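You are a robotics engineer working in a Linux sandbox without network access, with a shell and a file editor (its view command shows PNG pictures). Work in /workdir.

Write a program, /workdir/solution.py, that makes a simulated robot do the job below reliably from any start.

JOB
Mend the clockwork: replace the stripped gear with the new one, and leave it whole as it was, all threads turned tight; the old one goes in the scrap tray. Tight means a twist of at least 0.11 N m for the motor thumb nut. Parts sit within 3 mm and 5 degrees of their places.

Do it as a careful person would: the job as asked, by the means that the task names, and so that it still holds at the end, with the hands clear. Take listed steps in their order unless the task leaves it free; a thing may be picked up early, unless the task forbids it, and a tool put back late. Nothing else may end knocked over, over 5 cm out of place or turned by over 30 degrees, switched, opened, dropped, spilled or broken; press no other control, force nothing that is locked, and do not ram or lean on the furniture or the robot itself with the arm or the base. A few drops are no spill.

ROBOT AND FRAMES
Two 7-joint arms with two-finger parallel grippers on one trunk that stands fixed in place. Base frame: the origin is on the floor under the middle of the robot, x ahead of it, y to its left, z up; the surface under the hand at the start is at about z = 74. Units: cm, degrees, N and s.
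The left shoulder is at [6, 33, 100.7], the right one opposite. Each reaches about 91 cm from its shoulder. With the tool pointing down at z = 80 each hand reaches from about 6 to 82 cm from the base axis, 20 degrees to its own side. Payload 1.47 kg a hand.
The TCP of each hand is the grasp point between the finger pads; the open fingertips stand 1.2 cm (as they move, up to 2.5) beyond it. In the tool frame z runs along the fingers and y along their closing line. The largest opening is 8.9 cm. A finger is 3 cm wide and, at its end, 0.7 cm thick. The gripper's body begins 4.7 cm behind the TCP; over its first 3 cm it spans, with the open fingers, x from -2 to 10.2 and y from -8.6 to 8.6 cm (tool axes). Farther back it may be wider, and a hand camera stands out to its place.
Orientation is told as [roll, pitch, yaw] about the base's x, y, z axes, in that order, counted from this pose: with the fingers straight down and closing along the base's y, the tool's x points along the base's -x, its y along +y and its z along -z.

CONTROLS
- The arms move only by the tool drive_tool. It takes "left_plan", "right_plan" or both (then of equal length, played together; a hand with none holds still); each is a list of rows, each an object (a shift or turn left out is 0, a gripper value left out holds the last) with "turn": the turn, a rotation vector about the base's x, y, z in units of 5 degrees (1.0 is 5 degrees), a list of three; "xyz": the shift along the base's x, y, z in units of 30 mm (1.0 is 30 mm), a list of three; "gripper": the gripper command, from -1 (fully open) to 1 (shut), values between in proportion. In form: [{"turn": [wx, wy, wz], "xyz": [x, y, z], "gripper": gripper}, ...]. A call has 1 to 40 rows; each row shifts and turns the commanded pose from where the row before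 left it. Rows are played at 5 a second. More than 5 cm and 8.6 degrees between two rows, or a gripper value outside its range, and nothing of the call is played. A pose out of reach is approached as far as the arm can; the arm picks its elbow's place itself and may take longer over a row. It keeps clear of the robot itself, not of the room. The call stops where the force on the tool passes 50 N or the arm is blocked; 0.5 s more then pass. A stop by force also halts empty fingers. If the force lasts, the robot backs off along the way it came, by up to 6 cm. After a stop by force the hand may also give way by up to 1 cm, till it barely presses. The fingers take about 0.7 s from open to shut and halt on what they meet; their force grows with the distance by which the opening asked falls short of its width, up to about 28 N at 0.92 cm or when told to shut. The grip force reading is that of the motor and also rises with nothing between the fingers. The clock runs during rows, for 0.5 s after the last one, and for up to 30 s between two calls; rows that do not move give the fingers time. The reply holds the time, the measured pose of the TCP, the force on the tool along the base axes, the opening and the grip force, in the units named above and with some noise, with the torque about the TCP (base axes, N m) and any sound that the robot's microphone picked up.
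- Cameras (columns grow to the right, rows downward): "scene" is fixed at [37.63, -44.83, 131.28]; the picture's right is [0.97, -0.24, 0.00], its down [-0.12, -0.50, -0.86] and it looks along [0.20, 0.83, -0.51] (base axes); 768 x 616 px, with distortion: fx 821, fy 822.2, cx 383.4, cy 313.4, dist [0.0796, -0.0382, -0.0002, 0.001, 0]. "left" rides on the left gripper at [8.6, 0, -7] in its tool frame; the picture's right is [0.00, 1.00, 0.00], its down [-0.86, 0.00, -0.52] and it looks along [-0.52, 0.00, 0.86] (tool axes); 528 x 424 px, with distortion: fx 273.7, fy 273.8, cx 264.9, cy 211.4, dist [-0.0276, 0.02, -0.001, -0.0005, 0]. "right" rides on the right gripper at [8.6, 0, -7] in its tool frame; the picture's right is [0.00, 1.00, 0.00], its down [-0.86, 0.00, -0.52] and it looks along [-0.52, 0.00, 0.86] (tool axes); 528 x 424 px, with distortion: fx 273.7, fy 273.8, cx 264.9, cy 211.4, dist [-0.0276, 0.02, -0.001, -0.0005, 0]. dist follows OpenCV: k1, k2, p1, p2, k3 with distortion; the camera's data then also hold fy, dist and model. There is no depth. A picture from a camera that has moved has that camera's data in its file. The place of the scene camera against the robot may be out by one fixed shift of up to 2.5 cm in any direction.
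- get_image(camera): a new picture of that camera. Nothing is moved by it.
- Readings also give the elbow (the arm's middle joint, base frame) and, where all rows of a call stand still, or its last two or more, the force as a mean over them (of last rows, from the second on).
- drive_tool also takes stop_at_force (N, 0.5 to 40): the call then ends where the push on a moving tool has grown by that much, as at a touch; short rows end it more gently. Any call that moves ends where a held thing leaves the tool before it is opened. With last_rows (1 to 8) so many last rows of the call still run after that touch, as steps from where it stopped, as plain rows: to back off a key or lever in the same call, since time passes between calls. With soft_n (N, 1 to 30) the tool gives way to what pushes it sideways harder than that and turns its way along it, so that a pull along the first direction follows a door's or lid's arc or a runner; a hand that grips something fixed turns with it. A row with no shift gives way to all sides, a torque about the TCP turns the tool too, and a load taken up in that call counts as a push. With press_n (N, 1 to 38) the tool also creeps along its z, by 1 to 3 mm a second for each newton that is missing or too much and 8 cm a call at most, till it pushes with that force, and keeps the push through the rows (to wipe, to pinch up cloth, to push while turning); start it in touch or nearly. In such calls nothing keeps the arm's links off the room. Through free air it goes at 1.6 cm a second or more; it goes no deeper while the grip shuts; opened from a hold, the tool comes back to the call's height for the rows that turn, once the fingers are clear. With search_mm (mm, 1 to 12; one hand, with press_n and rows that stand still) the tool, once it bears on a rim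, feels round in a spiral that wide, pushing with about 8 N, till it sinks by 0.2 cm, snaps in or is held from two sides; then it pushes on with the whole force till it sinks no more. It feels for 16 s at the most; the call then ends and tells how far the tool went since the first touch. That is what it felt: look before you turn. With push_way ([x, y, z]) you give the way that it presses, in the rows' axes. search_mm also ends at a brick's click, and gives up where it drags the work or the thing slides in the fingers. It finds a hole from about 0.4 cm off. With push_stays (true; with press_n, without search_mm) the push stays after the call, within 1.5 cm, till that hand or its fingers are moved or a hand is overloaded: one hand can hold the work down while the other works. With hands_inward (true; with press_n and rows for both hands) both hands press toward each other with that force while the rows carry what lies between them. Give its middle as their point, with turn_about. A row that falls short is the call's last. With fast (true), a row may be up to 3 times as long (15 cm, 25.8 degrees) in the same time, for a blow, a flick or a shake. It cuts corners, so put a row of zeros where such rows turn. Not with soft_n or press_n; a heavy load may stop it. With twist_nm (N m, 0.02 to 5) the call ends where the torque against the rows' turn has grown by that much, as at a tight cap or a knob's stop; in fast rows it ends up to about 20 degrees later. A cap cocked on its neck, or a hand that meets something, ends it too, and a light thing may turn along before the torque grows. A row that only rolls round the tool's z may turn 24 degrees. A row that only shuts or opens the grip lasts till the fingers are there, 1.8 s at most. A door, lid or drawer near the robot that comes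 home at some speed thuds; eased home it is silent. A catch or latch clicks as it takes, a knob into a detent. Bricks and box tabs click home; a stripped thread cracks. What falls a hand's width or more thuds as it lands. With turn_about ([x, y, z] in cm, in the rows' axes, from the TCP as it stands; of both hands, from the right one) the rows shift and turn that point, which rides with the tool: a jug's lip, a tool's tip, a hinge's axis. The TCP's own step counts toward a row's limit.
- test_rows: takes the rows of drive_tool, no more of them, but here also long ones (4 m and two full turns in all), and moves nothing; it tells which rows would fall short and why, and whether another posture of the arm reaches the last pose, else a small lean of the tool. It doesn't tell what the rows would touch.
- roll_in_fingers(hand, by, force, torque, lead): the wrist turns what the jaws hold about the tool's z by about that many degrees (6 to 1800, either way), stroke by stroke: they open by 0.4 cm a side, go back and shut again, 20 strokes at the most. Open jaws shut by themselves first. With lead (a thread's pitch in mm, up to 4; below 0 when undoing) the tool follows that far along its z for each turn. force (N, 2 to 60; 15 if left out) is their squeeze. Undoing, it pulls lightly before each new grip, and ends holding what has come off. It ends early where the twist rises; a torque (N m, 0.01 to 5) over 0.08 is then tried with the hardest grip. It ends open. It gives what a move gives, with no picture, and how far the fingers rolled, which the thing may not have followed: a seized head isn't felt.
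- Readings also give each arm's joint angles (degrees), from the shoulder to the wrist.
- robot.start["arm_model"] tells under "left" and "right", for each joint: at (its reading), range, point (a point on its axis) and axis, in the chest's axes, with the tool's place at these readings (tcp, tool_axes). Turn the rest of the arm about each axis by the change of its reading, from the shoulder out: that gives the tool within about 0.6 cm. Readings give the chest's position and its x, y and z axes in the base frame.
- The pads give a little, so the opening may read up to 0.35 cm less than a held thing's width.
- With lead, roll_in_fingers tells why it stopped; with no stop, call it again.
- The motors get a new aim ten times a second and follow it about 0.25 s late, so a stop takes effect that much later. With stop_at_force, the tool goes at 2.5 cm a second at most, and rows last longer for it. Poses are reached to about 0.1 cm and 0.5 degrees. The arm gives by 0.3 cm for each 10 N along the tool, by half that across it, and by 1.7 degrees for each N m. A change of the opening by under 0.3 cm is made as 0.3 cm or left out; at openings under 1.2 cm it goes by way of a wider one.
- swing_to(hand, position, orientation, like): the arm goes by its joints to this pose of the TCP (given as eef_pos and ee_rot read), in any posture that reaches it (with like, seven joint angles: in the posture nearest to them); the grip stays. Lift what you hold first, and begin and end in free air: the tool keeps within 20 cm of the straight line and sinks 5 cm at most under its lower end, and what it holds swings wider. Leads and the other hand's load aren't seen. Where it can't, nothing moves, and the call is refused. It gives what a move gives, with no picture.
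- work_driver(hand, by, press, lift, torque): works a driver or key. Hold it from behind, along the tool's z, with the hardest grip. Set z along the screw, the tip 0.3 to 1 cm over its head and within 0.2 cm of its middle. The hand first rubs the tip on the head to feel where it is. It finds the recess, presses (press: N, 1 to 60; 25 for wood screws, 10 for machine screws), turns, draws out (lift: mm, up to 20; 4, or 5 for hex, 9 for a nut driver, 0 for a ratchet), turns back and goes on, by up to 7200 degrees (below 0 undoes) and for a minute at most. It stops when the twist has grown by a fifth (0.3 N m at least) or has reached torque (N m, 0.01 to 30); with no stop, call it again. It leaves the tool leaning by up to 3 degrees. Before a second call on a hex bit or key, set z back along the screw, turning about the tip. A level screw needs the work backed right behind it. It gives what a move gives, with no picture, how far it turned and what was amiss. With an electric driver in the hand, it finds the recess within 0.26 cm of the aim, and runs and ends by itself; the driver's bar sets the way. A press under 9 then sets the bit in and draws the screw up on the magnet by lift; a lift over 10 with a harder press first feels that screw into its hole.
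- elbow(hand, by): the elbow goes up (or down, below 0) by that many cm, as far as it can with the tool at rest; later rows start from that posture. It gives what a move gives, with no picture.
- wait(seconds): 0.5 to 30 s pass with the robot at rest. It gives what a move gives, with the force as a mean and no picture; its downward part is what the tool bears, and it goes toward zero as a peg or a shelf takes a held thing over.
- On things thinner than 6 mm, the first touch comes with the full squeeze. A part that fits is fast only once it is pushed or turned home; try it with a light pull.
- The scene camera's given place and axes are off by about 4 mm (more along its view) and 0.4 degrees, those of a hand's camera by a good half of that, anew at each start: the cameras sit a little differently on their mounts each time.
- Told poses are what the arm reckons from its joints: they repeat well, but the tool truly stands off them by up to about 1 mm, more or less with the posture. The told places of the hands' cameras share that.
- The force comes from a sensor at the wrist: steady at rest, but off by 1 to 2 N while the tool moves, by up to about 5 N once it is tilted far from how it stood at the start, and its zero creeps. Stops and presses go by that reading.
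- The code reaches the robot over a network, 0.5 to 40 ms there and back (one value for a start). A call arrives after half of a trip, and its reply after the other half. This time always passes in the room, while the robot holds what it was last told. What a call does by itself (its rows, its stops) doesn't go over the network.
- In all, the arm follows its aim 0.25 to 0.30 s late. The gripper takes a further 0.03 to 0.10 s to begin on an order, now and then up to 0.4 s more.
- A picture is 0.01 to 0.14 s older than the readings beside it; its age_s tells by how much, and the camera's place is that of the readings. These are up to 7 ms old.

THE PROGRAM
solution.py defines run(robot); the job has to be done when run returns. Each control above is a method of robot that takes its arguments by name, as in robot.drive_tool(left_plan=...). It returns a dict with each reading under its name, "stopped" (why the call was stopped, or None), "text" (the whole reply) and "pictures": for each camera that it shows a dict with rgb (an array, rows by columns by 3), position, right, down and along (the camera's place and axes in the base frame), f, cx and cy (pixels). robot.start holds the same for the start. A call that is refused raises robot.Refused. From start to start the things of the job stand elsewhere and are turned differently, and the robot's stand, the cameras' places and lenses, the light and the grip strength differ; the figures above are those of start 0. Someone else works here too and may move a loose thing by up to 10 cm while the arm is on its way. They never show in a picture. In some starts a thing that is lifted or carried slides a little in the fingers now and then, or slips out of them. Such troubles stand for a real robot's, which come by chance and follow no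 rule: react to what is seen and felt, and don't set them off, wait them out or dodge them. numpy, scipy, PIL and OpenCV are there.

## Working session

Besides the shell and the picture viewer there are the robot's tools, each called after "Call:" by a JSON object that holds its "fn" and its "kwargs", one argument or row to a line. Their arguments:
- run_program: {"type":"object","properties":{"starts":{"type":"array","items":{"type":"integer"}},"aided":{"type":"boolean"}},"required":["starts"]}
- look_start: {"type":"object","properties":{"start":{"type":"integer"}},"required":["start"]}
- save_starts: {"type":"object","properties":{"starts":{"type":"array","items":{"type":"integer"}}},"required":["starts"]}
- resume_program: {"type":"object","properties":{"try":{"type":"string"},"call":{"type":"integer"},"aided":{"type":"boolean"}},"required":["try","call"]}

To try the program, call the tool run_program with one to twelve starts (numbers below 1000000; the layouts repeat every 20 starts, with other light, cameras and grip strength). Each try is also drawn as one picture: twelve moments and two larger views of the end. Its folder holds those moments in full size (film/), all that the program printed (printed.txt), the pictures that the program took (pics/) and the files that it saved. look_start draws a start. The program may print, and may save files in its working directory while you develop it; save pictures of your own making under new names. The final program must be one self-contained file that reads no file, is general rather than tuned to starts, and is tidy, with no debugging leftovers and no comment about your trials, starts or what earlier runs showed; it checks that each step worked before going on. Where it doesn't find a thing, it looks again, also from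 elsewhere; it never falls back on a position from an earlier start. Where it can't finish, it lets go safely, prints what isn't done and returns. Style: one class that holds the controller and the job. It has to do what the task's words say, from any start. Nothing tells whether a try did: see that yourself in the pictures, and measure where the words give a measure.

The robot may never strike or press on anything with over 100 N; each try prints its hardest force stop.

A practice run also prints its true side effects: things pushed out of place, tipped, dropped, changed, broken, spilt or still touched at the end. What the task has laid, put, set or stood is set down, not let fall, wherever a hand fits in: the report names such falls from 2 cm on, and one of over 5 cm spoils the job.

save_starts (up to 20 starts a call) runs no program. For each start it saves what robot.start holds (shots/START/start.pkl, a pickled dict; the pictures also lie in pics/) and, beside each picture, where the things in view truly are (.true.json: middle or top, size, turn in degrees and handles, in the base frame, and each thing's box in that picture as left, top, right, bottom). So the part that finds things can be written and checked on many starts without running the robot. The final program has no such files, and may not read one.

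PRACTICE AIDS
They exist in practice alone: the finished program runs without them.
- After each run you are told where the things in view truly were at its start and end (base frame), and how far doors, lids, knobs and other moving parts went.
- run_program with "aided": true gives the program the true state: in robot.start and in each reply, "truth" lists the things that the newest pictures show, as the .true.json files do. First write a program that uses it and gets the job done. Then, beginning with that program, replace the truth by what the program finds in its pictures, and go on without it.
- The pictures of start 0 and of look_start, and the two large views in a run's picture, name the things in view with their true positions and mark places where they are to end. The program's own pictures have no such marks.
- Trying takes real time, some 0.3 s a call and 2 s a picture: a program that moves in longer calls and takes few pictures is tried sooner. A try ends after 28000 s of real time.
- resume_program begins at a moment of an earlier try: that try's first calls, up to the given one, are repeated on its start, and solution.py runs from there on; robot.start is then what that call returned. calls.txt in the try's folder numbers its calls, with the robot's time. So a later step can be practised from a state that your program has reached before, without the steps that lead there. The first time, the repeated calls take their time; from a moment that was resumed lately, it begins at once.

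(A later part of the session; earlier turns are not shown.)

```bash
cd /workdir && wc -l core.py && sed -n 1,420p core.py
```

```text
1376 core.py
"""Mends the clockwork motor: the stripped gear is swapped for the new one.

The left arm does the work and its camera finds and measures everything. Lengths are in cm, angles
in degrees. A pose is (x, y, yaw). The motor's own frame has y along the cover, toward its stripe.
"""
from collections import namedtuple

import cv2
import numpy as np
from scipy.optimize import least_squares
from scipy.spatial.transform import Rotation

TABLE = 74.0
TRAVEL = TABLE + 12.5           # height of the TCP at which a held part clears the motor
SURVEY = TABLE + 28.0
SHOULDER = np.array([6.0, 33.0])
UPRIGHT_REACH = 69.0            # from the shoulder; farther out the tool has to lean
WRIST = 24.7                    # from the TCP to the wrist's centre
FULL_GAP = 8.9
SLACK = 1.2                     # by so much the jaws open wider than a part, and are asked to shut narrower
WRIST_RANGE = (-125, 160)       # yaws of the tool, counted from the middle of the last joint's range
PITCHES = np.arange(-25, 71, 5)     # at which a part can be set down; above 0 the camera is raised
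UP = np.array([0.0, 0.0, 1.0])
LEVEL = np.zeros(3)
WORK_YAW = -90.0                # the camera on the motor's +y side, the jaws across the cover
RIGHT_PARK = np.array([32.0, -28.0, TABLE + 31])
STILL = {'xyz': [0, 0, 0]}

# Hue range and saturation range of each material, after white balance.
COLOURS = {
    'blue': (205, 245, 0.35, 1.0), 'yellow': (44, 60, 0.55, 1.0), 'brass': (35, 44, 0.42, 1.0),
    'wood': (25, 36, 0.3, 0.53), 'orange': (10, 23, 0.55, 1.0), 'brown': (21, 34, 0.42, 0.8),
    'green': (100, 150, 0.2, 1.0),
}
# Weights of red, green and blue under which a hole in that material stands out best.
HOLE_CONTRAST = {'blue': (-1, 0, 1), 'yellow': (1, 0, -1), 'brass': (0, 1, 1), 'brown': (1, 1, 0), 'green': (1, 1, 1)}

# half: half sizes; bulk, top, grasp: heights of the widest portion, the top and the TCP over the foot;
# width: the jaws' gap on it; profile: radius, top and whether it has the part's colour, from the foot up;
# seat: y and foot height on the motor; shelf: where to park it, in the motor's frame.
Part = namedtuple('Part', 'name colour half bulk top bore grasp width profile seat shelf')
NUT_A = Part('first thumb nut', 'brass', (0.95,), 0.75, 1.3, 0.27, 2.8, 1.87,
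             ((0.55, 0.2, True), (0.95, 1.3, True)), (-6.2, 6.1), (-1, -14))
NUT_B = NUT_A._replace(name='second thumb nut', seat=(6.2, 6.1), shelf=(-8, -14))
COVER = Part('cover', 'yellow', (1.9, 7.62), 0.9, 1.0, 0.2, 2.65, 3.81, (), (0.0, 5.05), (-18.5, -2))
GOVERNOR = Part('governor', 'green', (1.3,), 1.15, 1.7, 0.21, 3.3, 2.6,
                ((0.9, 0.6, False), (1.3, 1.7, True)), (-3.3, 4.2), (-11.5, -2))
NEW_GEAR = Part('new gear', 'brass', (1.97,), 0.45, 2.2, 0.21, 3.7, 1.29,
                ((0.65, 0.2, True), (1.97, 0.7, True), (0.65, 2.2, True)), (-0.4, 3.7), (-11.5, 5))
OLD_GEAR = NEW_GEAR._replace(name='stripped gear', colour='brown')
TRAY = Part('scrap tray', 'orange', (5.0, 4.25), 1.5, 2.2, 0, 0, 0, (), None, None)
NUTS = (NUT_A, NUT_B)

# How a part sits in the hand: the jaws' gap, and its bulk's middle and its rotation in the hand's frame.
Grip = namedtuple('Grip', 'width middle turn')

# What stays on the motor: x, y, half sizes, lowest and highest height, and the colour if a part may be taken for it.
FIXTURES = (
    (0, 0, (7.0, 8.2), 0, 1.8, 'wood'), (0.9, 0, (5.6, 7.5), 1.8, 1.9, 'blue'),     # base and plate
    (0, -6.2, (0.55,), 1.9, 6.0, 'brass'), (0, 6.2, (0.55,), 1.9, 6.0, 'brass'),    # posts
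    (0, -6.2, (0.25,), 6.0, 7.4, None), (0, 6.2, (0.25,), 6.0, 7.4, None),          # studs
    (0, -0.4, (0.45,), 1.9, 3.7, 'brass'), (0, -0.4, (0.2,), 3.7, 6.55, None),      # the gear's axle
    (0, -3.3, (0.4,), 1.9, 6.55, None),                                             # the governor's axle
    (0, 2.6, (2.1,), 3.2, 4.6, None), (0, 2.6, (0.7,), 4.6, 6.55, None),            # steel gear
    (3.8, 2.6, (2.8,), 1.9, 4.2, None), (3.8, 2.6, (1.75,), 4.2, 8.1, None),        # barrel and winder
)
TRAY_FLOOR = 0.4
TRAY_SHAPE = ((0, 0, TRAY.half, 0, TRAY_FLOOR, 'orange'),
              *[(x, 0, (0.35, 4.25), 0, TRAY.top, 'orange') for x in (-4.65, 4.65)],
              *[(0, y, (5.0, 0.35), 0, TRAY.top, 'orange') for y in (-3.9, 3.9)])

COVER_GRIP = -1.2               # y of the grip on the cover, clear of the winder
STRIPE = 4.45                   # y of its dark stripe
PLATE_HEIGHT = 1.87
PIN_HEIGHT = 7.4                # the studs' tips
AXLE_HEIGHT = 6.55
PLATE_MIDDLE = np.array([0.9, 0.0, 0.0])
PLATE_HOLES = PLATE_MIDDLE + np.array([[1.27 * i, 1.27 * j, 0] for i in range(-4, 5) for j in np.arange(-5.5, 6)])
COVER_HOLES = np.array([[1.27 * i, 1.27 * j, 0] for i in (-1, 0, 1) for j in np.arange(-5.5, 6)
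                        if j != 3.5 and (i or j in (5.5, 1.5, 0.5, -1.5, -3.5, -5.5))])

ATTEMPTS = 8                    # at each step

THREAD_LENGTH = 0.5
STROKE = 216                    # one turn of the wrist on a nut
STROKE_LEAD = 0.08 * STROKE / 360
TIGHT, TIGHT_ENOUGH = 0.18, 0.13    # N m

# Where the TCP goes to look: for the motor (x, y), and from the motor on (x, y and the tool's yaw).
OVERLOOKS = ((45, 18), (45, -2), (58, 22), (32, 24))
CALIBRATION_POSES = ((3, 5, -90), (-4, -6, -90), (-2, 0, -180), (3, -5, -270), (-4, 6, -270))
LOOKOUTS = ((-7, 17, -270), (-7, -2, -270), (-7, -6, -90), (-18, 10, -315), (0, 20, -240), (-16, -10, -60),
            (0, -12, -120), (-7, 14, -90))
SEARCH_SITES = ((-3, 0), (-14, -13), (-14, 14), (3, 20), (3, -14), (-12, 26))

CELL = 0.5                      # the map of the free table top
MAP_CENTRE, MAP_HALF = np.array([50.0, 20.0, TABLE]), 50.0


def jaws(gap):
    """The row that sets the jaws to a gap."""
    return {'gripper': 1 - 2 * gap / FULL_GAP}


def shares(mask):
    """Equal weights over a mask that sum to one."""
    return np.float32(mask) / max(mask.sum(), 1)


def spin(yaw):
    """Matrix of a turn about the vertical."""
    return Rotation.from_euler('z', yaw, degrees=True).as_matrix()


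def about(axis, angle):
    return Rotation.from_euler(axis, angle, degrees=True)


def attitude(yaw, tilt):
    """The tool's rotation for a yaw and then a tilt, which is a level rotation vector."""
    return Rotation.from_rotvec(tilt, degrees=True) * about('z', yaw)


def yaw_and_tilt(rotation, near_yaw):
    _, _, z, w = rotation.as_quat()
    yaw = near_yaw + wrap(np.degrees(2 * np.arctan2(z, w)) - near_yaw)
    return yaw, (rotation * about('z', -yaw)).as_rotvec(degrees=True)


def wrap(angle, period=360):
    return (angle + period / 2) % period - period / 2


def bearing(place):
    """The direction from the shoulder to a place."""
    return float(np.degrees(np.arctan2(place[1] - SHOULDER[1], place[0] - SHOULDER[0])))


def wrist_angle(place, yaw):
    """About where the last joint stands when the tool is over a place at a yaw."""
    return yaw + 180 - bearing(place)


def point(pose, height, x=0.0, y=0.0):
    """The point (x, y) of a pose's own frame at the given height."""
    return np.array([pose[0], pose[1], height]) + spin(pose[2]) @ [x, y, 0]


def grid(half_x, half_y, step):
    xs, ys = (np.arange(-round(h / step), round(h / step) + 1) * step for h in (half_x, half_y))
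    x, y = np.meshgrid(xs, ys, indexing='ij')
    return np.stack([x, y, 0 * x], -1)


def outside(points, half):
    """How far points lie outside a disc or a rectangle about the origin."""
    if len(half) == 1:
        return np.hypot(points[..., 0], points[..., 1]) - half[0]
    return (np.abs(points[..., :2]) - half).max(-1)


def prism(half, low, high):
    """The corners of a drum or a box about the z axis."""
    outline = ([half[0] * spin(angle)[:2, 0] for angle in range(0, 360, 18)] if len(half) == 1
               else [(x * half[0], y * half[1]) for x in (-1, 1) for y in (-1, 1)])
    return np.array([[x, y, z] for z in (low, high) for x, y in outline])


def sections(part):
    """Half sizes, foot, top and whether it has the part's colour, for each section of a part."""
    if not part.profile:
        return [(part.half, 0, part.top, True)]
    feet = [0] + [top for _, top, _ in part.profile]
    return [((radius,), foot, top, coloured) for foot, (radius, top, coloured) in zip(feet, part.profile)]


def pieces(part):
    """A part's convex pieces about its bulk's middle, from the foot up: 0 grey, 1 of its colour, 2 dark."""
    if part == COVER:
        plate, stripe = (prism(half, part.top, part.top) for half in (part.half, (1.9, 0.3)))
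        shapes = [(plate, 1), (stripe + [0, STRIPE, 0], 2)]
    else:
        foot, top = ((prism((part.bore,), z, z), 2) for z in (0, part.top))
        shapes = [foot, *[(prism(*size), int(coloured)) for *size, coloured in sections(part)], top]
    return [(corners - part.bulk * UP, paint) for corners, paint in shapes]


def hull(part):
    """Points on the outside of a part, about its bulk's middle."""
    if part == COVER:
        return np.vstack([prism((1.9, y), 0, part.top) for y in np.linspace(1, 7.62, 4)]) - part.bulk * UP
    return np.vstack([corners for corners, _ in pieces(part)[1:-1]])


def fingertip(gap):
    """How far the fingers reach beyond the TCP."""
    return 2.5 - 1.35 * (gap / FULL_GAP) ** 2


def hand_shape(width):
    """Points on the hand as it shuts on a part; its frame has z toward the wrist and the camera at -x."""
    tip, jaw = fingertip(width), (width + SLACK) / 2
    side = [(x, y, rise - tip) for x in np.linspace(-1.5, 1.5, 5)
            for rise, thickness in ((0, 0.7), (1.2, 1.0), (2.4, 1.5)) for y in (width / 2, jaw + 0.1, jaw + thickness)]
    side += [(x, jaw + y, z) for x in (-1.9, 0, 1.9) for y, z in ((0, 2.0), (2.5, 2.0), (3.5, 3.5), (5, 4.7))]
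    side += [(x, 2.2, 4.7) for x in (-10.2, -7.5, -5, 2)] + [(3.8, 3.0, z) for z in (9, 14, 19, 24)]
    return np.vstack([side, np.multiply(side, [1, -1, 1])])


class Mender:
    """The arm's controller, the vision and the job."""

    class Setback(Exception):
        """A step went wrong and may be tried again."""

    def __init__(self, robot):
        self.robot = robot
        self.state = robot.start
        self.aim = self.measured_aim(-90)   # commanded position, yaw and tilt of the tool
        self.lean = LEVEL                   # the tilt that moves are to end with
        self.mount = np.zeros(6)            # correction of the camera's told place and axes
        self.motor = None
        self.held = None
        self.grip = None
        self.fitted = {*NUTS, COVER, GOVERNOR, OLD_GEAR}
        self.places = {}                    # poses of the things that stand upright on the table
        self.astray = {}                    # where parts that lie anyhow were last
        self.unloaded = 0.0                 # the upward force on the tool before the jaws shut
        self.setbacks = 0                   # in the present step
        self.view = None                    # the latest picture
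        self.cells = MAP_CENTRE + grid(MAP_HALF, MAP_HALF, CELL)
        self.free = np.zeros(self.cells.shape[:2], bool)
        self.bare = self.free.copy()        # the cells that were ever seen free
        self.on_table = ~self.free

    def note(self, *words):
        pass

    # ---------------------------------------------------------------- the arm

    @property
    def position(self):
        return np.array(self.state['left_eef_pos'], float)

    @property
    def rotation(self):
        return Rotation.from_euler('xyz', self.state['left_ee_rot'], degrees=True)

    @property
    def force(self):
        return np.array(self.state['left_ft_force'], float)

    @property
    def twist(self):
        return self.state['left_ft_torque'][2]

    @property
    def gap(self):
        return self.state['left_finger_gap']

    @property
    def yaw(self):
        return self.aim[3]

    def measured_aim(self, near_yaw):
        yaw, tilt = yaw_and_tilt(self.rotation, near_yaw)
        return np.r_[self.position, yaw, tilt]

    def drive(self, rows, aim, **guard):
        """Plays rows that end at the aim; returns whether the guard stopped them."""
        self.state = self.robot.drive_tool(left_plan=rows, **guard)
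        stopped, reached = self.state['stopped'], self.measured_aim((self.yaw + aim[3]) / 2)
        short = np.linalg.norm(reached[:3] - aim[:3]) > 1.2 or np.linalg.norm(reached[3:] - aim[3:]) > 4
        self.aim = reached if stopped or short else aim
        if self.held and (self.gap < self.grip.width - 0.4 or 'left the tool' in (stopped or '')):
            part, self.held = self.held, None
            self.lose(part, self.position)
            raise self.Setback(f'the {part.name} slipped out of the fingers')
        if stopped and not guard:
            raise self.Setback(f'the arm was {stopped}')
        if short and not stopped:
            self.note('SHORT', self.state['text'][:400])
            raise self.Setback('the arm fell short of its goal')
        return bool(stopped)

    def move(self, goal, yaw=None, gap=None, step=4.0, **guard):
        """Goes straight to the goal; returns whether the guard stopped it."""
        way = np.r_[goal, self.yaw if yaw is None else yaw, self.lean] - self.aim
        count = int(np.ceil(max(np.linalg.norm(way[:3]) / step, (abs(way[3]) + np.linalg.norm(way[4:])) / 8, 1)))
        aims = self.aim + np.linspace(0, 1, count + 1)[:, None] * way
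        for first in range(0, count, 39):
            leg = aims[first:first + 40]
            turns = [(attitude(b[3], b[4:]) * attitude(a[3], a[4:]).inv()).as_rotvec(degrees=True)
                     for a, b in zip(leg, leg[1:])]
            rows = [{'xyz': list(way[:3] / count / 3), 'turn': list(turn / 5)} for turn in turns]
            if gap is not None:
                rows[0].update(jaws(gap))
            if self.drive(rows + [STILL], leg[-1].copy(), **guard):
                return True
        if np.linalg.norm(self.force) < 1.5:
            self.aim[:3] += 0.3 * (self.position - self.aim[:3])
        return False

    def roll(self, angle, rate=24, before=(), after=(), **guard):
        """Turns the upright tool about its own axis, between other rows that leave it in place."""
        count = max(int(np.ceil(abs(angle) / rate)), 1)
        rows = [*before, *[{'turn': [0, 0, angle / count / 5]}] * count, *after]
        return self.drive(rows, np.r_[self.aim[:3], self.yaw + angle, spin(angle) @ self.aim[4:]], **guard)

    def set_jaws(self, gap):
        self.drive([jaws(gap)], self.aim)

    def lift(self, height, step=4.0, **guard):
        return self.move(np.r_[self.aim[:2], height], step=step, **guard)

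    def lower(self, goal, force, step=0.1):
        """Feels its way down to the goal; returns how far short of it something was met."""
        met = np.inf
        while self.move(goal, step=step, stop_at_force=force):
            met, earlier = self.position[2], met
            if met > earlier - 0.1 or met < goal[2] + 0.25:
                return met - goal[2]
        return 0.0

    @staticmethod
    def elbow_wish(goal, yaw):
        """The y at which the elbow stays clear of whatever is to the left, however the wrist turns next."""
        return 0.8 * SHOULDER[1] + 0.2 * goal[1] - 3 - 0.04 * wrist_angle(goal, yaw)

    def posture(self, goal, yaw, tilt):
        """Joint angles that reach a pose with the elbow where it is wished."""
        model, wanted = self.robot.start['arm_model']['left'], attitude(yaw, tilt)
        tool = Rotation.from_matrix(np.transpose(model['tool_axes'])) * about('y', 180)

        def errors(angles):
            turn, shift, joints = Rotation.identity(), np.array(self.state['chest position']), []
            for pivot, axis, change in zip(np.array(model['point']), np.array(model['axis']), angles - model['at']):
                joints.append(turn.apply(pivot) + shift)
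                turn = turn * Rotation.from_rotvec(axis * change, degrees=True)
                shift = joints[-1] - turn.apply(pivot)
            return np.r_[turn.apply(model['tcp']) + shift - goal, 30 * (turn * tool * wanted.inv()).as_rotvec(),
                         0.1 * (joints[3][1] - self.elbow_wish(goal, yaw))]
        low, high = np.transpose(model['range']) + [[10], [-10]]
        guess = np.clip([40 - bearing(goal), 20, -30, 115, 0, 65, wrist_angle(goal, yaw)], low + 1, high - 1)
        return least_squares(errors, guess, bounds=(low, high), max_nfev=40).x

    def swing(self, goal, yaw):
        """Goes by the joints into a good posture at a pose in free air."""
        try:
            self.state = self.robot.swing_to(
                hand='left', position=list(goal), like=list(self.posture(goal, yaw, self.lean)),
                orientation=list(attitude(yaw, self.lean).as_euler('xyz', degrees=True)))
        except self.robot.Refused as refusal:
            print('the posture was kept:', refusal)
            return
        self.aim = self.measured_aim(yaw)

    def tuck_elbow(self):
        """Brings the elbow back if it has wandered to either side."""
        goal = self.aim[:3].copy()
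        outward = self.state['left_elbow'][1] - self.elbow_wish(goal, self.yaw)
        if outward > 5 and not self.held:
            self.lift(max(goal[2], TRAVEL + 6))
            self.swing(self.aim[:3], self.yaw)
            self.move(goal)
        elif outward < -9:
            self.state = self.robot.elbow(hand='left', by=2)

    def travel(self, goal, yaw, gap=None):
        """Goes over the top of everything to a goal at least as high, leaning if it is far."""
        if self.aim[2] < TRAVEL - 0.2:
            self.lift(TRAVEL)
        way = goal[:2] - SHOULDER
        lean = np.degrees(np.arcsin(np.clip((np.linalg.norm(way) - UPRIGHT_REACH) / WRIST, 0, 0.5)))
        self.lean = lean * np.array([way[1], -way[0], 0]) / np.linalg.norm(way)
        self.move(goal, yaw, gap)
        self.tuck_elbow()

    def park_right_arm(self):
        way = RIGHT_PARK - self.state['right_eef_pos']
        count = int(np.linalg.norm(way) / 4.5) + 1
        self.state = self.robot.drive_tool(right_plan=[{'xyz': list(way / count / 3)}] * count)

    # ------------------------------------------------------------- the camera

    def look(self, overwrite=True):
        """Takes a picture, and updates the map of the table with it."""
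        self.view = self.develop(self.robot.get_image(camera='left')['pictures']['left'])
        self.view['hand'] = self.hand_mask(self.view)
        if self.mount.any():
            self.map_table(self.view, overwrite and not self.held and not self.astray)
        return self.view

    @staticmethod
    def develop(picture):
        """Balances a picture's colours on its grey things."""
        rgb = cv2.GaussianBlur(np.asarray(picture['rgb'], np.float32), (0, 0), 0.7) + 1
        samples = rgb[::4, ::4].reshape(-1, 3)
        samples = samples[(samples.min(1) > 25) & (samples.max(1) < 235)]
        gain = np.ones(3, np.float32)
        for limit in (0.3, 0.15, 0.08):
            grey = samples[np.ptp(samples * gain, axis=1) < limit * (samples * gain).max(1)]
            if len(grey) > 100:
                gain = 1 / np.median(grey / grey.mean(1, keepdims=True), axis=0)
        axes = Rotation.from_matrix([picture['right'], picture['down'], picture['along']]).as_matrix()
        return dict(picture, rgb=rgb * gain, hsv=cv2.cvtColor(rgb * gain, cv2.COLOR_RGB2HSV), axes=axes)

    def camera(self, view, mount=None):
        """The camera's true place and axes (as rows)."""
        mount = self.mount if mount is None else mount
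        return (view['position'] + mount[:3] @ view['axes'],
                Rotation.from_rotvec(mount[3:], degrees=True).as_matrix().T @ view['axes'])

    def pixels(self, view, points):
        place, axes = self.camera(view)
        local = (points - place) @ axes.T
        x, y = np.moveaxis(local[..., :2] / np.maximum(local[..., 2:], 1e-3), -1, 0)
        k1, k2, p1, p2, k3 = view['dist']
        r = np.minimum(x * x + y * y, 4)
        scale = 1 + r * (k1 + r * (k2 + r * k3))
```

```bash
cd /workdir && sed -n 420,900p core.py
```

```text
        scale = 1 + r * (k1 + r * (k2 + r * k3))
        column = view['cx'] + view['f'] * (x * scale + 2 * p1 * x * y + p2 * (r + 2 * x * x))
        row = view['cy'] + view['fy'] * (y * scale + p1 * (r + 2 * y * y) + 2 * p2 * x * y)
        return np.clip(np.stack([column, row], -1), -5000, 5000).astype(np.float32)

    def sample(self, view, image, points):
        """The image's values at a sheet of points in the room."""
        return cv2.remap(np.float32(image), self.pixels(view, points), None, cv2.INTER_LINEAR)

    @staticmethod
    def colour(view, name):
        hue_low, hue_high, low, high = COLOURS[name]
        hue, saturation, value = np.moveaxis(view['hsv'], 2, 0)
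        glare = (name == 'brass') & (value > 220) & (saturation < 0.55)
        return np.float32((hue > hue_low) & (hue < hue_high + 7 * glare) & (saturation > low - 0.08 * glare)
                          & (saturation < high) & (value > 18))

    def match(self, layers, centre, radius, size, angles=(0,), allowed=None):
        """Best fit of (view, image, pattern) layers on a level plane near the centre: its score and pose."""
        step = 0.1 if size < 4 else 0.2
        own, spots = grid(size, size, step), centre + grid(radius, radius, step)
        sheet = centre + grid(radius + size, radius + size, step)
        images = [self.sample(view, image, sheet) for view, image, _ in layers]
        bias = -0.003 * np.linalg.norm(spots - centre, axis=2) - (0 if allowed is None else 9 * ~allowed(spots))
        best = -np.inf, None
        for angle in angles:
            turned = own @ spin(angle)
            score = bias + sum(cv2.matchTemplate(image, np.float32(pattern(turned)), cv2.TM_CCORR)
                               for image, (_, _, pattern) in zip(images, layers))
            at = np.unravel_index(score.argmax(), score.shape)
            if score[at] > best[0]:
                best = score[at], np.r_[spots[at][:2], angle]
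        return best

    def holes(self, view, colour, origin, turn, holes, radius, reach):
        """Finds holes near their expected places; returns those found and their rays in the camera's axes."""
        step = 0.04
        own = grid(*(np.abs(holes[:, :2]).max(0) + reach + 0.7), step)
        sheet = origin + own @ turn.T
        image = self.sample(view, view['rgb'] @ HOLE_CONTRAST[colour], sheet)
        distance = np.linalg.norm(grid(radius + 0.3, radius + 0.3, step), axis=2)
        disc, rim = distance <= radius, np.abs(distance - radius - 0.21) < 0.07
        around = np.maximum(cv2.filter2D(image, -1, shares(rim)), 8)
        depth = 1 - cv2.filter2D(image, -1, shares(disc)) / around
        peaks = (depth > 0.3) & (depth == cv2.dilate(depth, np.ones((7, 7))))
        peaks &= cv2.erode(image, np.uint8(rim)) > 0.5 * around
        place, axes = self.camera(view)
        found, rays, span = [], [], round(reach / step)
        for hole in holes:
            i, j = np.round((hole[:2] - own[0, 0, :2]) / step).astype(int) - span
            window = (depth * peaks)[i:i + 2 * span + 1, j:j + 2 * span + 1]
            if window.any():
                i, j = np.array([i, j]) + np.unravel_index(window.argmax(), window.shape)
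                shift = [step * (a - c) / min(a - 2 * b + c, -1e-6)
                         for a, b, c in (depth[i - 2:i + 3:2, j], depth[i, j - 2:j + 3:2])]
                ray = axes @ (sheet[i, j] + turn[:, :2] @ shift - place)
                found.append(hole)
                rays.append(ray / ray[2])
        return np.reshape(found, (-1, 3)), np.reshape(rays, (-1, 3))

    def misses(self, view, points, rays, mount=None):
        """How far points lie beside their rays."""
        place, axes = self.camera(view, mount)
        local = (points - place) @ axes.T
        return (local - rays * local[:, 2:])[:, :2]

    def fit_holes(self, view, colour, holes, origin, yaw, tilt=None):
        """Pose of a perforated sheet as (x, y, z, yaw, two tilts); without a tilt it is held level at its height."""
        def turn(x):
            return attitude(x[3], np.r_[x[4:], 0]).as_matrix()

        def errors(x):
            return np.r_[self.misses(view, x[:3] + found @ turn(x).T, rays).ravel(), (x - fit) * stiffness]
        fit = np.r_[origin, yaw, (LEVEL if tilt is None else tilt)[:2]]
        stiffness = np.array([0, 0, 1, 0, 0.2, 0.2]) * (10 if tilt is None else 0.01)
        for reach in (0.48, 0.2):
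            found, rays = self.holes(view, colour, fit[:3], turn(fit), holes, 0.2, reach)
            if len(found) < 8:
                return None
            solution = least_squares(errors, fit, loss='soft_l1', f_scale=0.03)
            fit = solution.x
        return fit if np.median(np.abs(solution.fun)) < 0.06 else None

    def bore(self, view, part, top, reach):
        """The middle of a round part's top, taken to lie at the height of the guess."""
        _, rays = self.holes(view, part.colour, top, np.eye(3), np.zeros((1, 3)), part.bore, reach)
        if len(rays) == 0:
            return None
        place, axes = self.camera(view)
        way = rays[0] @ axes
        return place + way * (top[2] - place[2]) / way[2]

    def spot_motor(self, view, near, radius, angles):
        """The motor's pose from its blue plate in the wooden frame, or None."""
        def frame(points):
            plate = outside(points - PLATE_MIDDLE, (5.72, 7.62)) < 0
            return shares(plate) - shares(~plate & (outside(points, (6.9, 8.2)) < 0))
        evidence = self.colour(view, 'blue') - self.colour(view, 'wood')
        return self.match([(view, evidence, frame)], np.r_[near[:2], TABLE + PLATE_HEIGHT], radius, 11, angles)

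    def measure_motor(self, view):
        """Updates the motor's pose from the holes of its plate; returns whether they were seen."""
        for radius, turn in ((1, 6), (12, 42)):
            score, pose = self.spot_motor(view, self.motor, radius, self.motor[2] + np.arange(-turn, turn + 1, 3))
            if score > 0.3 and np.abs(pose - self.motor).max(initial=0, where=[True, True, False]) < radius - 0.1:
                fit = self.fit_holes(view, 'blue', PLATE_HOLES, point(pose, TABLE + PLATE_HEIGHT), pose[2])
                if fit is not None:
                    self.motor = fit[[0, 1, 3]]
                    return True
        return False

    def spot(self, view, part, near, radius, foot=TABLE, shunned=()):
        """Rough pose of a part by its colour and outline, or None."""
        def body(points):
            stripe = (np.abs(points[..., 1] - STRIPE) < 0.35) & (part == COVER)
            inside = outside(points, part.half) < 0
            return shares(inside & ~stripe) - 0.2 * shares(inside & stripe) - 0.6 * rim(points)

        def rim(points):
            return shares(np.abs(outside(points, part.half) - 0.85) < 0.35)

        def allowed(spots):
            return np.all([np.linalg.norm(spots[..., :2] - other[:2], axis=2) > 2 for other in shunned], axis=0)
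        colour = self.colour(view, part.colour)
        layers = [(view, colour, body)]
        if foot == TABLE:
            layers = [(view, colour * ~self.motor_mask(view), body), (view, 0.5 * view['table'] - 0.5, rim)]
        angles = {COVER: range(-180, 180, 4), TRAY: range(-90, 90, 6)}.get(part, (0,))
        size = np.ceil(np.linalg.norm(part.half) + 1.3)
        score, pose = self.match(layers, np.r_[near[:2], foot + part.bulk], radius, size, angles,
                                 allowed if shunned else None)
        self.note('spot', part.name, round(score, 2), pose.round(2))
        return pose if score > 0.5 else None

    def measure(self, view, part, pose):
        """Exact pose of a thing that stands on the table about at the pose, or None."""
        top = point(pose, TABLE + part.top)
        if part == COVER:
            fit = self.fit_holes(view, part.colour, COVER_HOLES, top, pose[2])
            return None if fit is None else fit[[0, 1, 3]]
        if part in (TRAY, OLD_GEAR):
            return pose
        top = self.bore(view, part, top, 0.4)
        return None if top is None else np.r_[top[:2], 0]

    # ------------------------------------------------- the map of the table top

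    def silhouette(self, view, pose, half, low, high):
        """The pixels that a drum or a box at a pose covers."""
        mask = np.zeros(view['rgb'].shape[:2], np.uint8)
        corners = point(pose, 0) + prism(half, low, high) @ spin(pose[2]).T
        return cv2.fillConvexPoly(mask, cv2.convexHull(np.int32(self.pixels(view, corners))), 1) > 0

    def motor_mask(self, view):
        """The pixels that the motor may cover."""
        return (self.silhouette(view, self.motor, (7, 8.2), TABLE, TABLE + 2)
                | self.silhouette(view, self.motor, (2, 7.7), TABLE + 2, TABLE + PIN_HEIGHT))

    def hand_mask(self, view):
        """The pixels that the fingers, and what they hold, may cover."""
        rows, columns = np.indices(view['rgb'].shape[:2])
        aside, below = np.abs(columns - view['cx']) / view['f'], (rows - view['cy']) / view['f'] - 0.06
        inner = 0.04 * self.gap
        fingers = (below > 0) & (aside < inner + 0.1 + 1.3 * below) & ((aside > inner - 0.045) | bool(self.held))
        return fingers | (below > 0.6)

    def map_table(self, view, overwrite):
        """Marks as free the smooth grey that joins the table already known."""
        _, saturation, value = np.moveaxis(view['hsv'], 2, 0)
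        slope = np.hypot(*np.gradient(cv2.GaussianBlur(np.log(value), (0, 0), 1.2)))
        hand = view['hand']
        smooth = (cv2.blur(saturation, (3, 3)) < 0.17) & (slope < 0.025) & ~hand
        count, regions = cv2.connectedComponents(np.uint8(smooth), connectivity=4)
        pixels = self.pixels(view, self.cells)
        under = cv2.remap(np.float32(regions), pixels, None, cv2.INTER_NEAREST).astype(int)
        votes, sizes = (np.bincount(labels, minlength=count) for labels in (under[self.free], under.ravel()))
        votes[0] = 0
        chosen = (votes > 0.5 * votes.max()) | (votes > 0.5 * sizes + 20)
        view['table'] = cv2.dilate(np.uint8(chosen[regions]), np.ones((5, 5))) * np.float32(saturation < 0.25)
        if overwrite:
            steep = np.linalg.norm(self.cells - view['position'], axis=2) < 1.25 * (view['position'][2] - TABLE)
            self.free &= ~(steep & (self.sample(view, ~hand & ~self.motor_mask(view), self.cells) > 0.99))
        self.free |= self.on_table & (self.sample(view, view['table'], self.cells) > 0.5)
        self.bare |= self.free

    def find_front_edge(self):
        """Cuts the map off where the free table top ends between the motor and the robot."""
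        i, j = self.cell_of(self.motor_point(-10, 0, TABLE))
        runs = np.cumprod(self.bare[i::-1, max(j - 30, 0):j + 16], axis=0).sum(0)
        self.on_table[:i + 1 - int(max(np.percentile(runs, 15), 12 / CELL))] = False
        self.free &= self.on_table
        self.bare &= self.on_table

    def beyond(self, pose, half):
        """How far each cell of the map lies outside an outline at the pose."""
        return outside((self.cells - point(pose, TABLE)) @ spin(pose[2]), half)

    def solids(self, but):
        """Pose, half sizes, lowest and highest z and colour of all that is known but one part."""
        def fixed(pose, shape):
            return [(np.r_[point(pose, 0, x, y)[:2], pose[2]], half, TABLE + low, TABLE + high, colour)
                    for x, y, half, low, high, colour in shape]
        solids = fixed(self.motor, FIXTURES)
        standing = [(part, *self.seat(part)) for part in self.fitted]
        for part, pose, foot in standing + [(part, pose, TABLE) for part, pose in self.places.items()]:
            if part == TRAY:
                solids += fixed(pose, TRAY_SHAPE)
            elif part != but:
                solids += [(pose, half, foot + low, foot + high, part.colour) for half, low, high, _ in sections(part)]
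        return solids

    def relief(self):
        """Guessed heights of the unknown things on the table; a wide one counts as tall."""
        unknown = ~self.free
        for pose, half in [(self.motor, (7, 8.2))] + [(pose, part.half) for part, pose in self.places.items()]:
            unknown &= self.beyond(pose, half) > 1.2
        depth = CELL * cv2.distanceTransform(np.uint8(unknown & self.on_table), cv2.DIST_L2, 3)
        heights = np.minimum(unknown * (1 + 4 * depth), 25)
        return cv2.dilate(np.float32(heights), cv2.getStructuringElement(cv2.MORPH_ELLIPSE, (7, 7)))

    @staticmethod
    def cell_of(points):
        """The indices of the map's cells under points."""
        cells = np.round((points[..., :2] - MAP_CENTRE[:2] + MAP_HALF) / CELL).astype(int)
        return tuple(np.moveaxis(np.clip(cells, 0, round(2 * MAP_HALF / CELL)), -1, 0))

    def crowding(self, points, part, margin):
        """How far each set of points, come straight down, would run into the table or anything but the part."""
        depth = np.maximum(TABLE + self.relief()[self.cell_of(points)] - points[..., 2], 0)
        for pose, half, _, top, _ in self.solids(part):
            distance = outside((points - point(pose, 0)) @ spin(pose[2]), half)
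            depth = np.maximum(depth, np.minimum(margin - distance, top + 0.1 - points[..., 2]))
        return depth.max(-1) + 3 * depth.mean(-1)

    def roomy_yaw(self, part, pose):
        """The yaw at which the hand has most room at a thing on the table, and how crowded it is then."""
        yaws = pose[2] + WORK_YAW + np.arange(-540, 540, 180 if part == COVER else 15)
        yaws = np.array([yaw for yaw in yaws if WRIST_RANGE[0] < wrist_angle(pose, yaw) < WRIST_RANGE[1]])
        hand = hand_shape(part.width)
        points = self.grasp_point(part, pose) + np.array([hand @ spin(yaw).T for yaw in yaws])
        tight, loose = (self.crowding(points, part, margin) for margin in (0.2, 1.0))
        best = np.argmin(5 * tight + loose + 0.004 * np.abs(yaws - self.work_yaw()))
        return yaws[best], tight[best]

    def parking_place(self, part, points, wrist, shunned):
        """A free place for a part and the hand, given as points and the wrist's place over the part's middle."""
        wish = point(self.motor, TABLE, *part.shelf)
        spots = wish + grid(22, 36, 1).reshape(-1, 3)
        reach = [np.linalg.norm((spots + offset)[:, :2] - SHOULDER, axis=1) for offset in (0, wrist)]
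        spots = spots[(np.min(reach, 0) > 25) & (np.max(reach, 0) < UPRIGHT_REACH - 3) & self.free[self.cell_of(spots)]]
        cost = 20 * self.crowding(spots[:, None] + points, part, 1.5) + np.linalg.norm(spots - wish, axis=1)
        cost += np.maximum(wish[0] - spots[:, 0], 0)
        for other in shunned:
            cost += 100 * (np.linalg.norm(spots - other, axis=1) < 6)
        return spots[cost.argmin()]

    # ---------------------------------------------------------- finding things

    def work_yaw(self):
        """The yaw at which the jaws close across the motor's row of axles."""
        return wrap(self.motor[2] + WORK_YAW + 130, 180) - 130

    @staticmethod
    def grasp_point(part, pose, foot=TABLE):
        return point(pose, foot + part.grasp, 0, COVER_GRIP * (part == COVER))

    def seat(self, part):
        """The part's pose on the motor and the height of its foot."""
        return np.r_[point(self.motor, 0, 0, part.seat[0])[:2], self.motor[2]], TABLE + part.seat[1]

    def find_motor(self):
        for x, y in OVERLOOKS:
            goal = np.array([x, y, SURVEY])
            self.swing(goal, WORK_YAW)
            self.move(goal, WORK_YAW)
            view = self.look()
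            score, pose = self.spot_motor(view, goal, 30, range(-180, 180, 6))
            self.note('motor', round(score, 2), pose)
            if score > 0.6:
                self.motor = pose
                return view
        raise self.Setback('the motor was not found')

    def calibrate(self):
        """Looks at the motor from all round, and works out how the camera sits on the hand."""
        views, sightings = [], []
        for x, y, yaw in CALIBRATION_POSES:
            self.travel(self.motor_point(x, y, TRAVEL + 2), yaw)
            views.append(self.look())
            if self.measure_motor(views[-1]):
                for colour, holes, height in (('blue', PLATE_HOLES, PLATE_HEIGHT),
                                              ('yellow', COVER_HOLES, COVER.seat[1] + COVER.top)):
                    found, rays = self.holes(views[-1], colour, point(self.motor, TABLE + height), spin(self.motor[2]),
                                             holes, 0.2, 0.35)
                    sightings.append((views[-1], found + (TABLE + height) * UP, rays))

        def errors(x):
            misses = [self.misses(view, point(x[6:], 0) + found @ spin(x[8]).T, rays, x[:6]).ravel()
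                      for view, found, rays in sightings]
            return np.concatenate(misses + [0.8 * x[:6]])
        if len(sightings) < 2 * len(CALIBRATION_POSES) - 2:
            raise self.Setback('the motor was not seen from all sides')
        solution = least_squares(errors, np.r_[np.zeros(6), self.motor], loss='soft_l1', f_scale=0.1)
        self.note('calibration', solution.x.round(3), np.std(solution.fun).round(3))
        if np.std(solution.fun) > 0.08:
            raise self.Setback('the views of the motor disagree')
        self.mount, self.motor = solution.x[:6], solution.x[6:]
        return views

    def motor_point(self, x, y, height):
        """A point beside the motor, by the base's axes."""
        return np.array([self.motor[0] + x, self.motor[1] + y, height])

    def survey(self):
        """Finds the motor, calibrates the camera, maps the table and spots the tray and the new gear."""
        views = [self.find_motor()] + self.calibrate()
        self.free = np.abs(self.beyond(self.motor, (7, 8.2)) - 2) < 0.6
        for view in views[::-1]:
            self.map_table(view, overwrite=False)
        for x, y, yaw in LOOKOUTS[:2]:
            self.travel(self.motor_point(x, y, SURVEY), yaw)
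            views.append(self.look(overwrite=False))
        self.find_front_edge()
        for part in (TRAY, NEW_GEAR):
            for view in views[::-1]:
                pose = self.spot(view, part, self.motor, 40)
                if pose is not None:
                    self.places[part] = pose
                    break

    def find(self, part):
        """Hovers over a thing on the table and returns its exact pose; searches if it is not where it was."""
        shunned, carried = [], self.held or (OLD_GEAR if part == TRAY else part)
        for lookout in (None, *LOOKOUTS):
            pose = self.places.get(part)
            if lookout is not None:
                self.travel(self.motor_point(*lookout[:2], SURVEY), lookout[2])
                pose = self.spot(self.look(overwrite=False), part, self.motor, 40, shunned=shunned)
            for _ in range(4):
                if pose is None:
                    break
                self.places[part] = pose
                self.travel(np.r_[self.grasp_point(part, pose)[:2], TRAVEL], self.roomy_yaw(carried, pose)[0],
                            None if self.held else carried.width + SLACK)
                view = self.look()
                seen = self.spot(view, part, pose, 14, shunned=shunned)
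                exact = None if seen is None else self.measure(view, part, seen)
                if seen is not None and np.linalg.norm(seen[:2] - pose[:2]) < 2.5:
                    if exact is not None:
                        self.places[part] = exact
                        return exact
                    shunned.append(seen)
                    break
                pose = seen if exact is None else exact
        if part != TRAY:
            self.lose(part, self.places.get(part, self.motor))
        raise self.Setback(f'the {part.name} was not found standing on the table')

    def approach(self, part, yaw=None, gap=None):
        """Hovers over a part's seat with the motor freshly measured; returns the picture."""
        for _ in range(4):
            goal = np.r_[self.grasp_point(part, self.seat(part)[0])[:2], TRAVEL]
            self.travel(goal, self.work_yaw() if yaw is None else yaw, gap)
            view = self.look()
            if not self.measure_motor(view):
                self.travel(self.motor_point(-4, 0, SURVEY), WORK_YAW)
                score, pose = self.spot_motor(self.look(overwrite=False), self.motor, 20, range(-180, 180, 4))
                self.motor = pose if score > 0.4 else self.motor
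            elif np.linalg.norm(self.grasp_point(part, self.seat(part)[0])[:2] - goal[:2]) < 1:
                return view
        raise self.Setback('the motor could not be measured')

    def seated(self, view, part):
        """Whether the picture shows the part in its seat."""
        pose, foot = self.seat(part)
        top = point(pose, foot + part.top)
        if part == COVER:
            fit = self.fit_holes(view, part.colour, COVER_HOLES, top, pose[2], LEVEL)
            self.note('cover fit', None if fit is None else (fit - np.r_[top, pose[2], 0, 0]).round(2))
            return fit is not None and np.all(np.abs(fit - np.r_[top, pose[2], 0, 0]) < [0.2, 0.2, 0.2, 2, 1.5, 1.5])
        seen = self.spot(view, part, pose, 1, foot)
        return seen is not None and np.linalg.norm(seen[:2] - pose[:2]) < 0.45

    def held_pose(self):
        """The pose of the part that the upright hand holds, going by the grip."""
        middle = self.position + spin(self.yaw) @ self.grip.middle
        return np.r_[middle[:2], yaw_and_tilt(about('z', self.yaw) * self.grip.turn, 0)[0]]

    def in_hand(self, view):
        """The held part's pose and the height of its foot, or None if it does not sit as it was gripped."""
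        part, pose = self.held, self.held_pose()
        top, yaw = point(pose, self.position[2] + self.grip.middle[2] - part.bulk + part.top), pose[2]
        if part == COVER:
            fit = self.fit_holes(view, part.colour, COVER_HOLES, top, yaw, LEVEL)
            self.note('in hand', None if fit is None else (fit - np.r_[top, yaw, 0, 0]).round(2))
            if fit is None or np.abs(fit[4:]).max() > 1.5 or abs(fit[2] - top[2]) > 0.25:
                return None
            return fit[[0, 1, 3]], fit[2] - part.top
        seen = self.bore(view, part, top, 0.3)
        self.note('in hand', None if seen is None else (seen - top).round(2))
        if seen is None or np.linalg.norm(seen - top) > 0.13:
            return None
        return np.r_[seen[:2], self.motor[2]], top[2] - part.top

    # ---------------------------------------------------------- handling parts

    def lose(self, part, near):
        """Notes that it is no longer known how a part lies."""
        self.fitted.discard(part)
        if part in self.places:
            self.bare |= self.beyond(self.places.pop(part), part.half) < 1.5
        self.astray[part] = np.array(near[:2])

    def grasp(self, part, pose, foot):
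        """Comes down round an upright part and shuts the jaws on it."""
        goal = self.grasp_point(part, pose, foot)
        self.move(np.r_[goal[:2], min(self.aim[2], foot + part.top + 3.8)], gap=part.width + SLACK)
        if self.lower(goal, 6, step=0.25) > 0.2:
            self.lose(part, pose)
            raise self.Setback(f'the fingers met something on their way to the {part.name}')
        middle = (point(pose, foot + part.bulk) - self.position) @ spin(self.yaw)
        turn = about('z', 90 if wrap(pose[2] - self.yaw) > 0 else -90)
        self.close_on(part, Grip(part.width, middle * [1, 0, 1], turn))

    def close_on(self, part, grip):
        self.unloaded = self.force[2]
        self.set_jaws(grip.width - SLACK)
        if abs(self.gap - grip.width) > 0.3:
            gap = self.gap
            self.lose(part, self.position)
            self.set_jaws(max(gap, grip.width) + SLACK)
            raise self.Setback(f'the jaws shut to {gap} cm on the {part.name}')
        self.held, self.grip = part, grip

    def let_go(self):
        """Opens the jaws and draws back."""
        self.held = None
        self.set_jaws(self.grip.width + SLACK)
        self.lift(self.aim[2] + 2, step=1)
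        self.lift(max(TRAVEL, self.aim[2]))

    def draw_up(self, height):
        """Lifts the held part slowly; puts it back and returns False if it drags something along."""
        start, rest = self.aim[2], min(self.force[2], self.unloaded)
        for goal in (start + 0.3, start + 0.8, height):
            self.lift(max(goal, self.aim[2]), step=0.3)
            if rest - self.force[2] > 2.0:
                self.lift(start, step=0.3)
                return False
        self.fitted.discard(self.held)
        return True

    def take_seated(self, part, yaw=None):
        """Grasps a part where it sits on the motor."""
        view = self.approach(part, yaw, part.width + SLACK)
        pose, foot = self.seat(part)
        if not self.seated(view, part) and not self.setbacks:
            self.lose(part, pose)
            raise self.Setback(f'the {part.name} is not seen in its seat')
        self.grasp(part, pose, foot)

    def lift_off(self, part):
        """Draws a part straight up off its axle or studs."""
        self.take_seated(part)
        if not self.draw_up(TABLE + (PIN_HEIGHT if part == COVER else AXLE_HEIGHT) + part.grasp + 0.4):
            self.let_go()
            raise self.Setback(f'the {part.name} sticks')

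    def stroke_yaws(self, nut):
        """The yaws between which the wrist works a nut, the lower one first."""
        middle = bearing(self.seat(nut)[0]) - 180 + 10
        return middle - STROKE / 2, middle + STROKE / 2

    def regrip(self, yaw, height):
        """Lets go of a nut on its thread and takes it again at another yaw."""
        nut, self.held = self.held, None
        rise = {'xyz': [0, 0, (height - self.aim[2]) / 3]}
        self.aim[2] = height
        self.roll(yaw - self.yaw, before=[jaws(nut.width + 0.75)], after=[rise, STILL])
        self.close_on(nut, self.grip)
```

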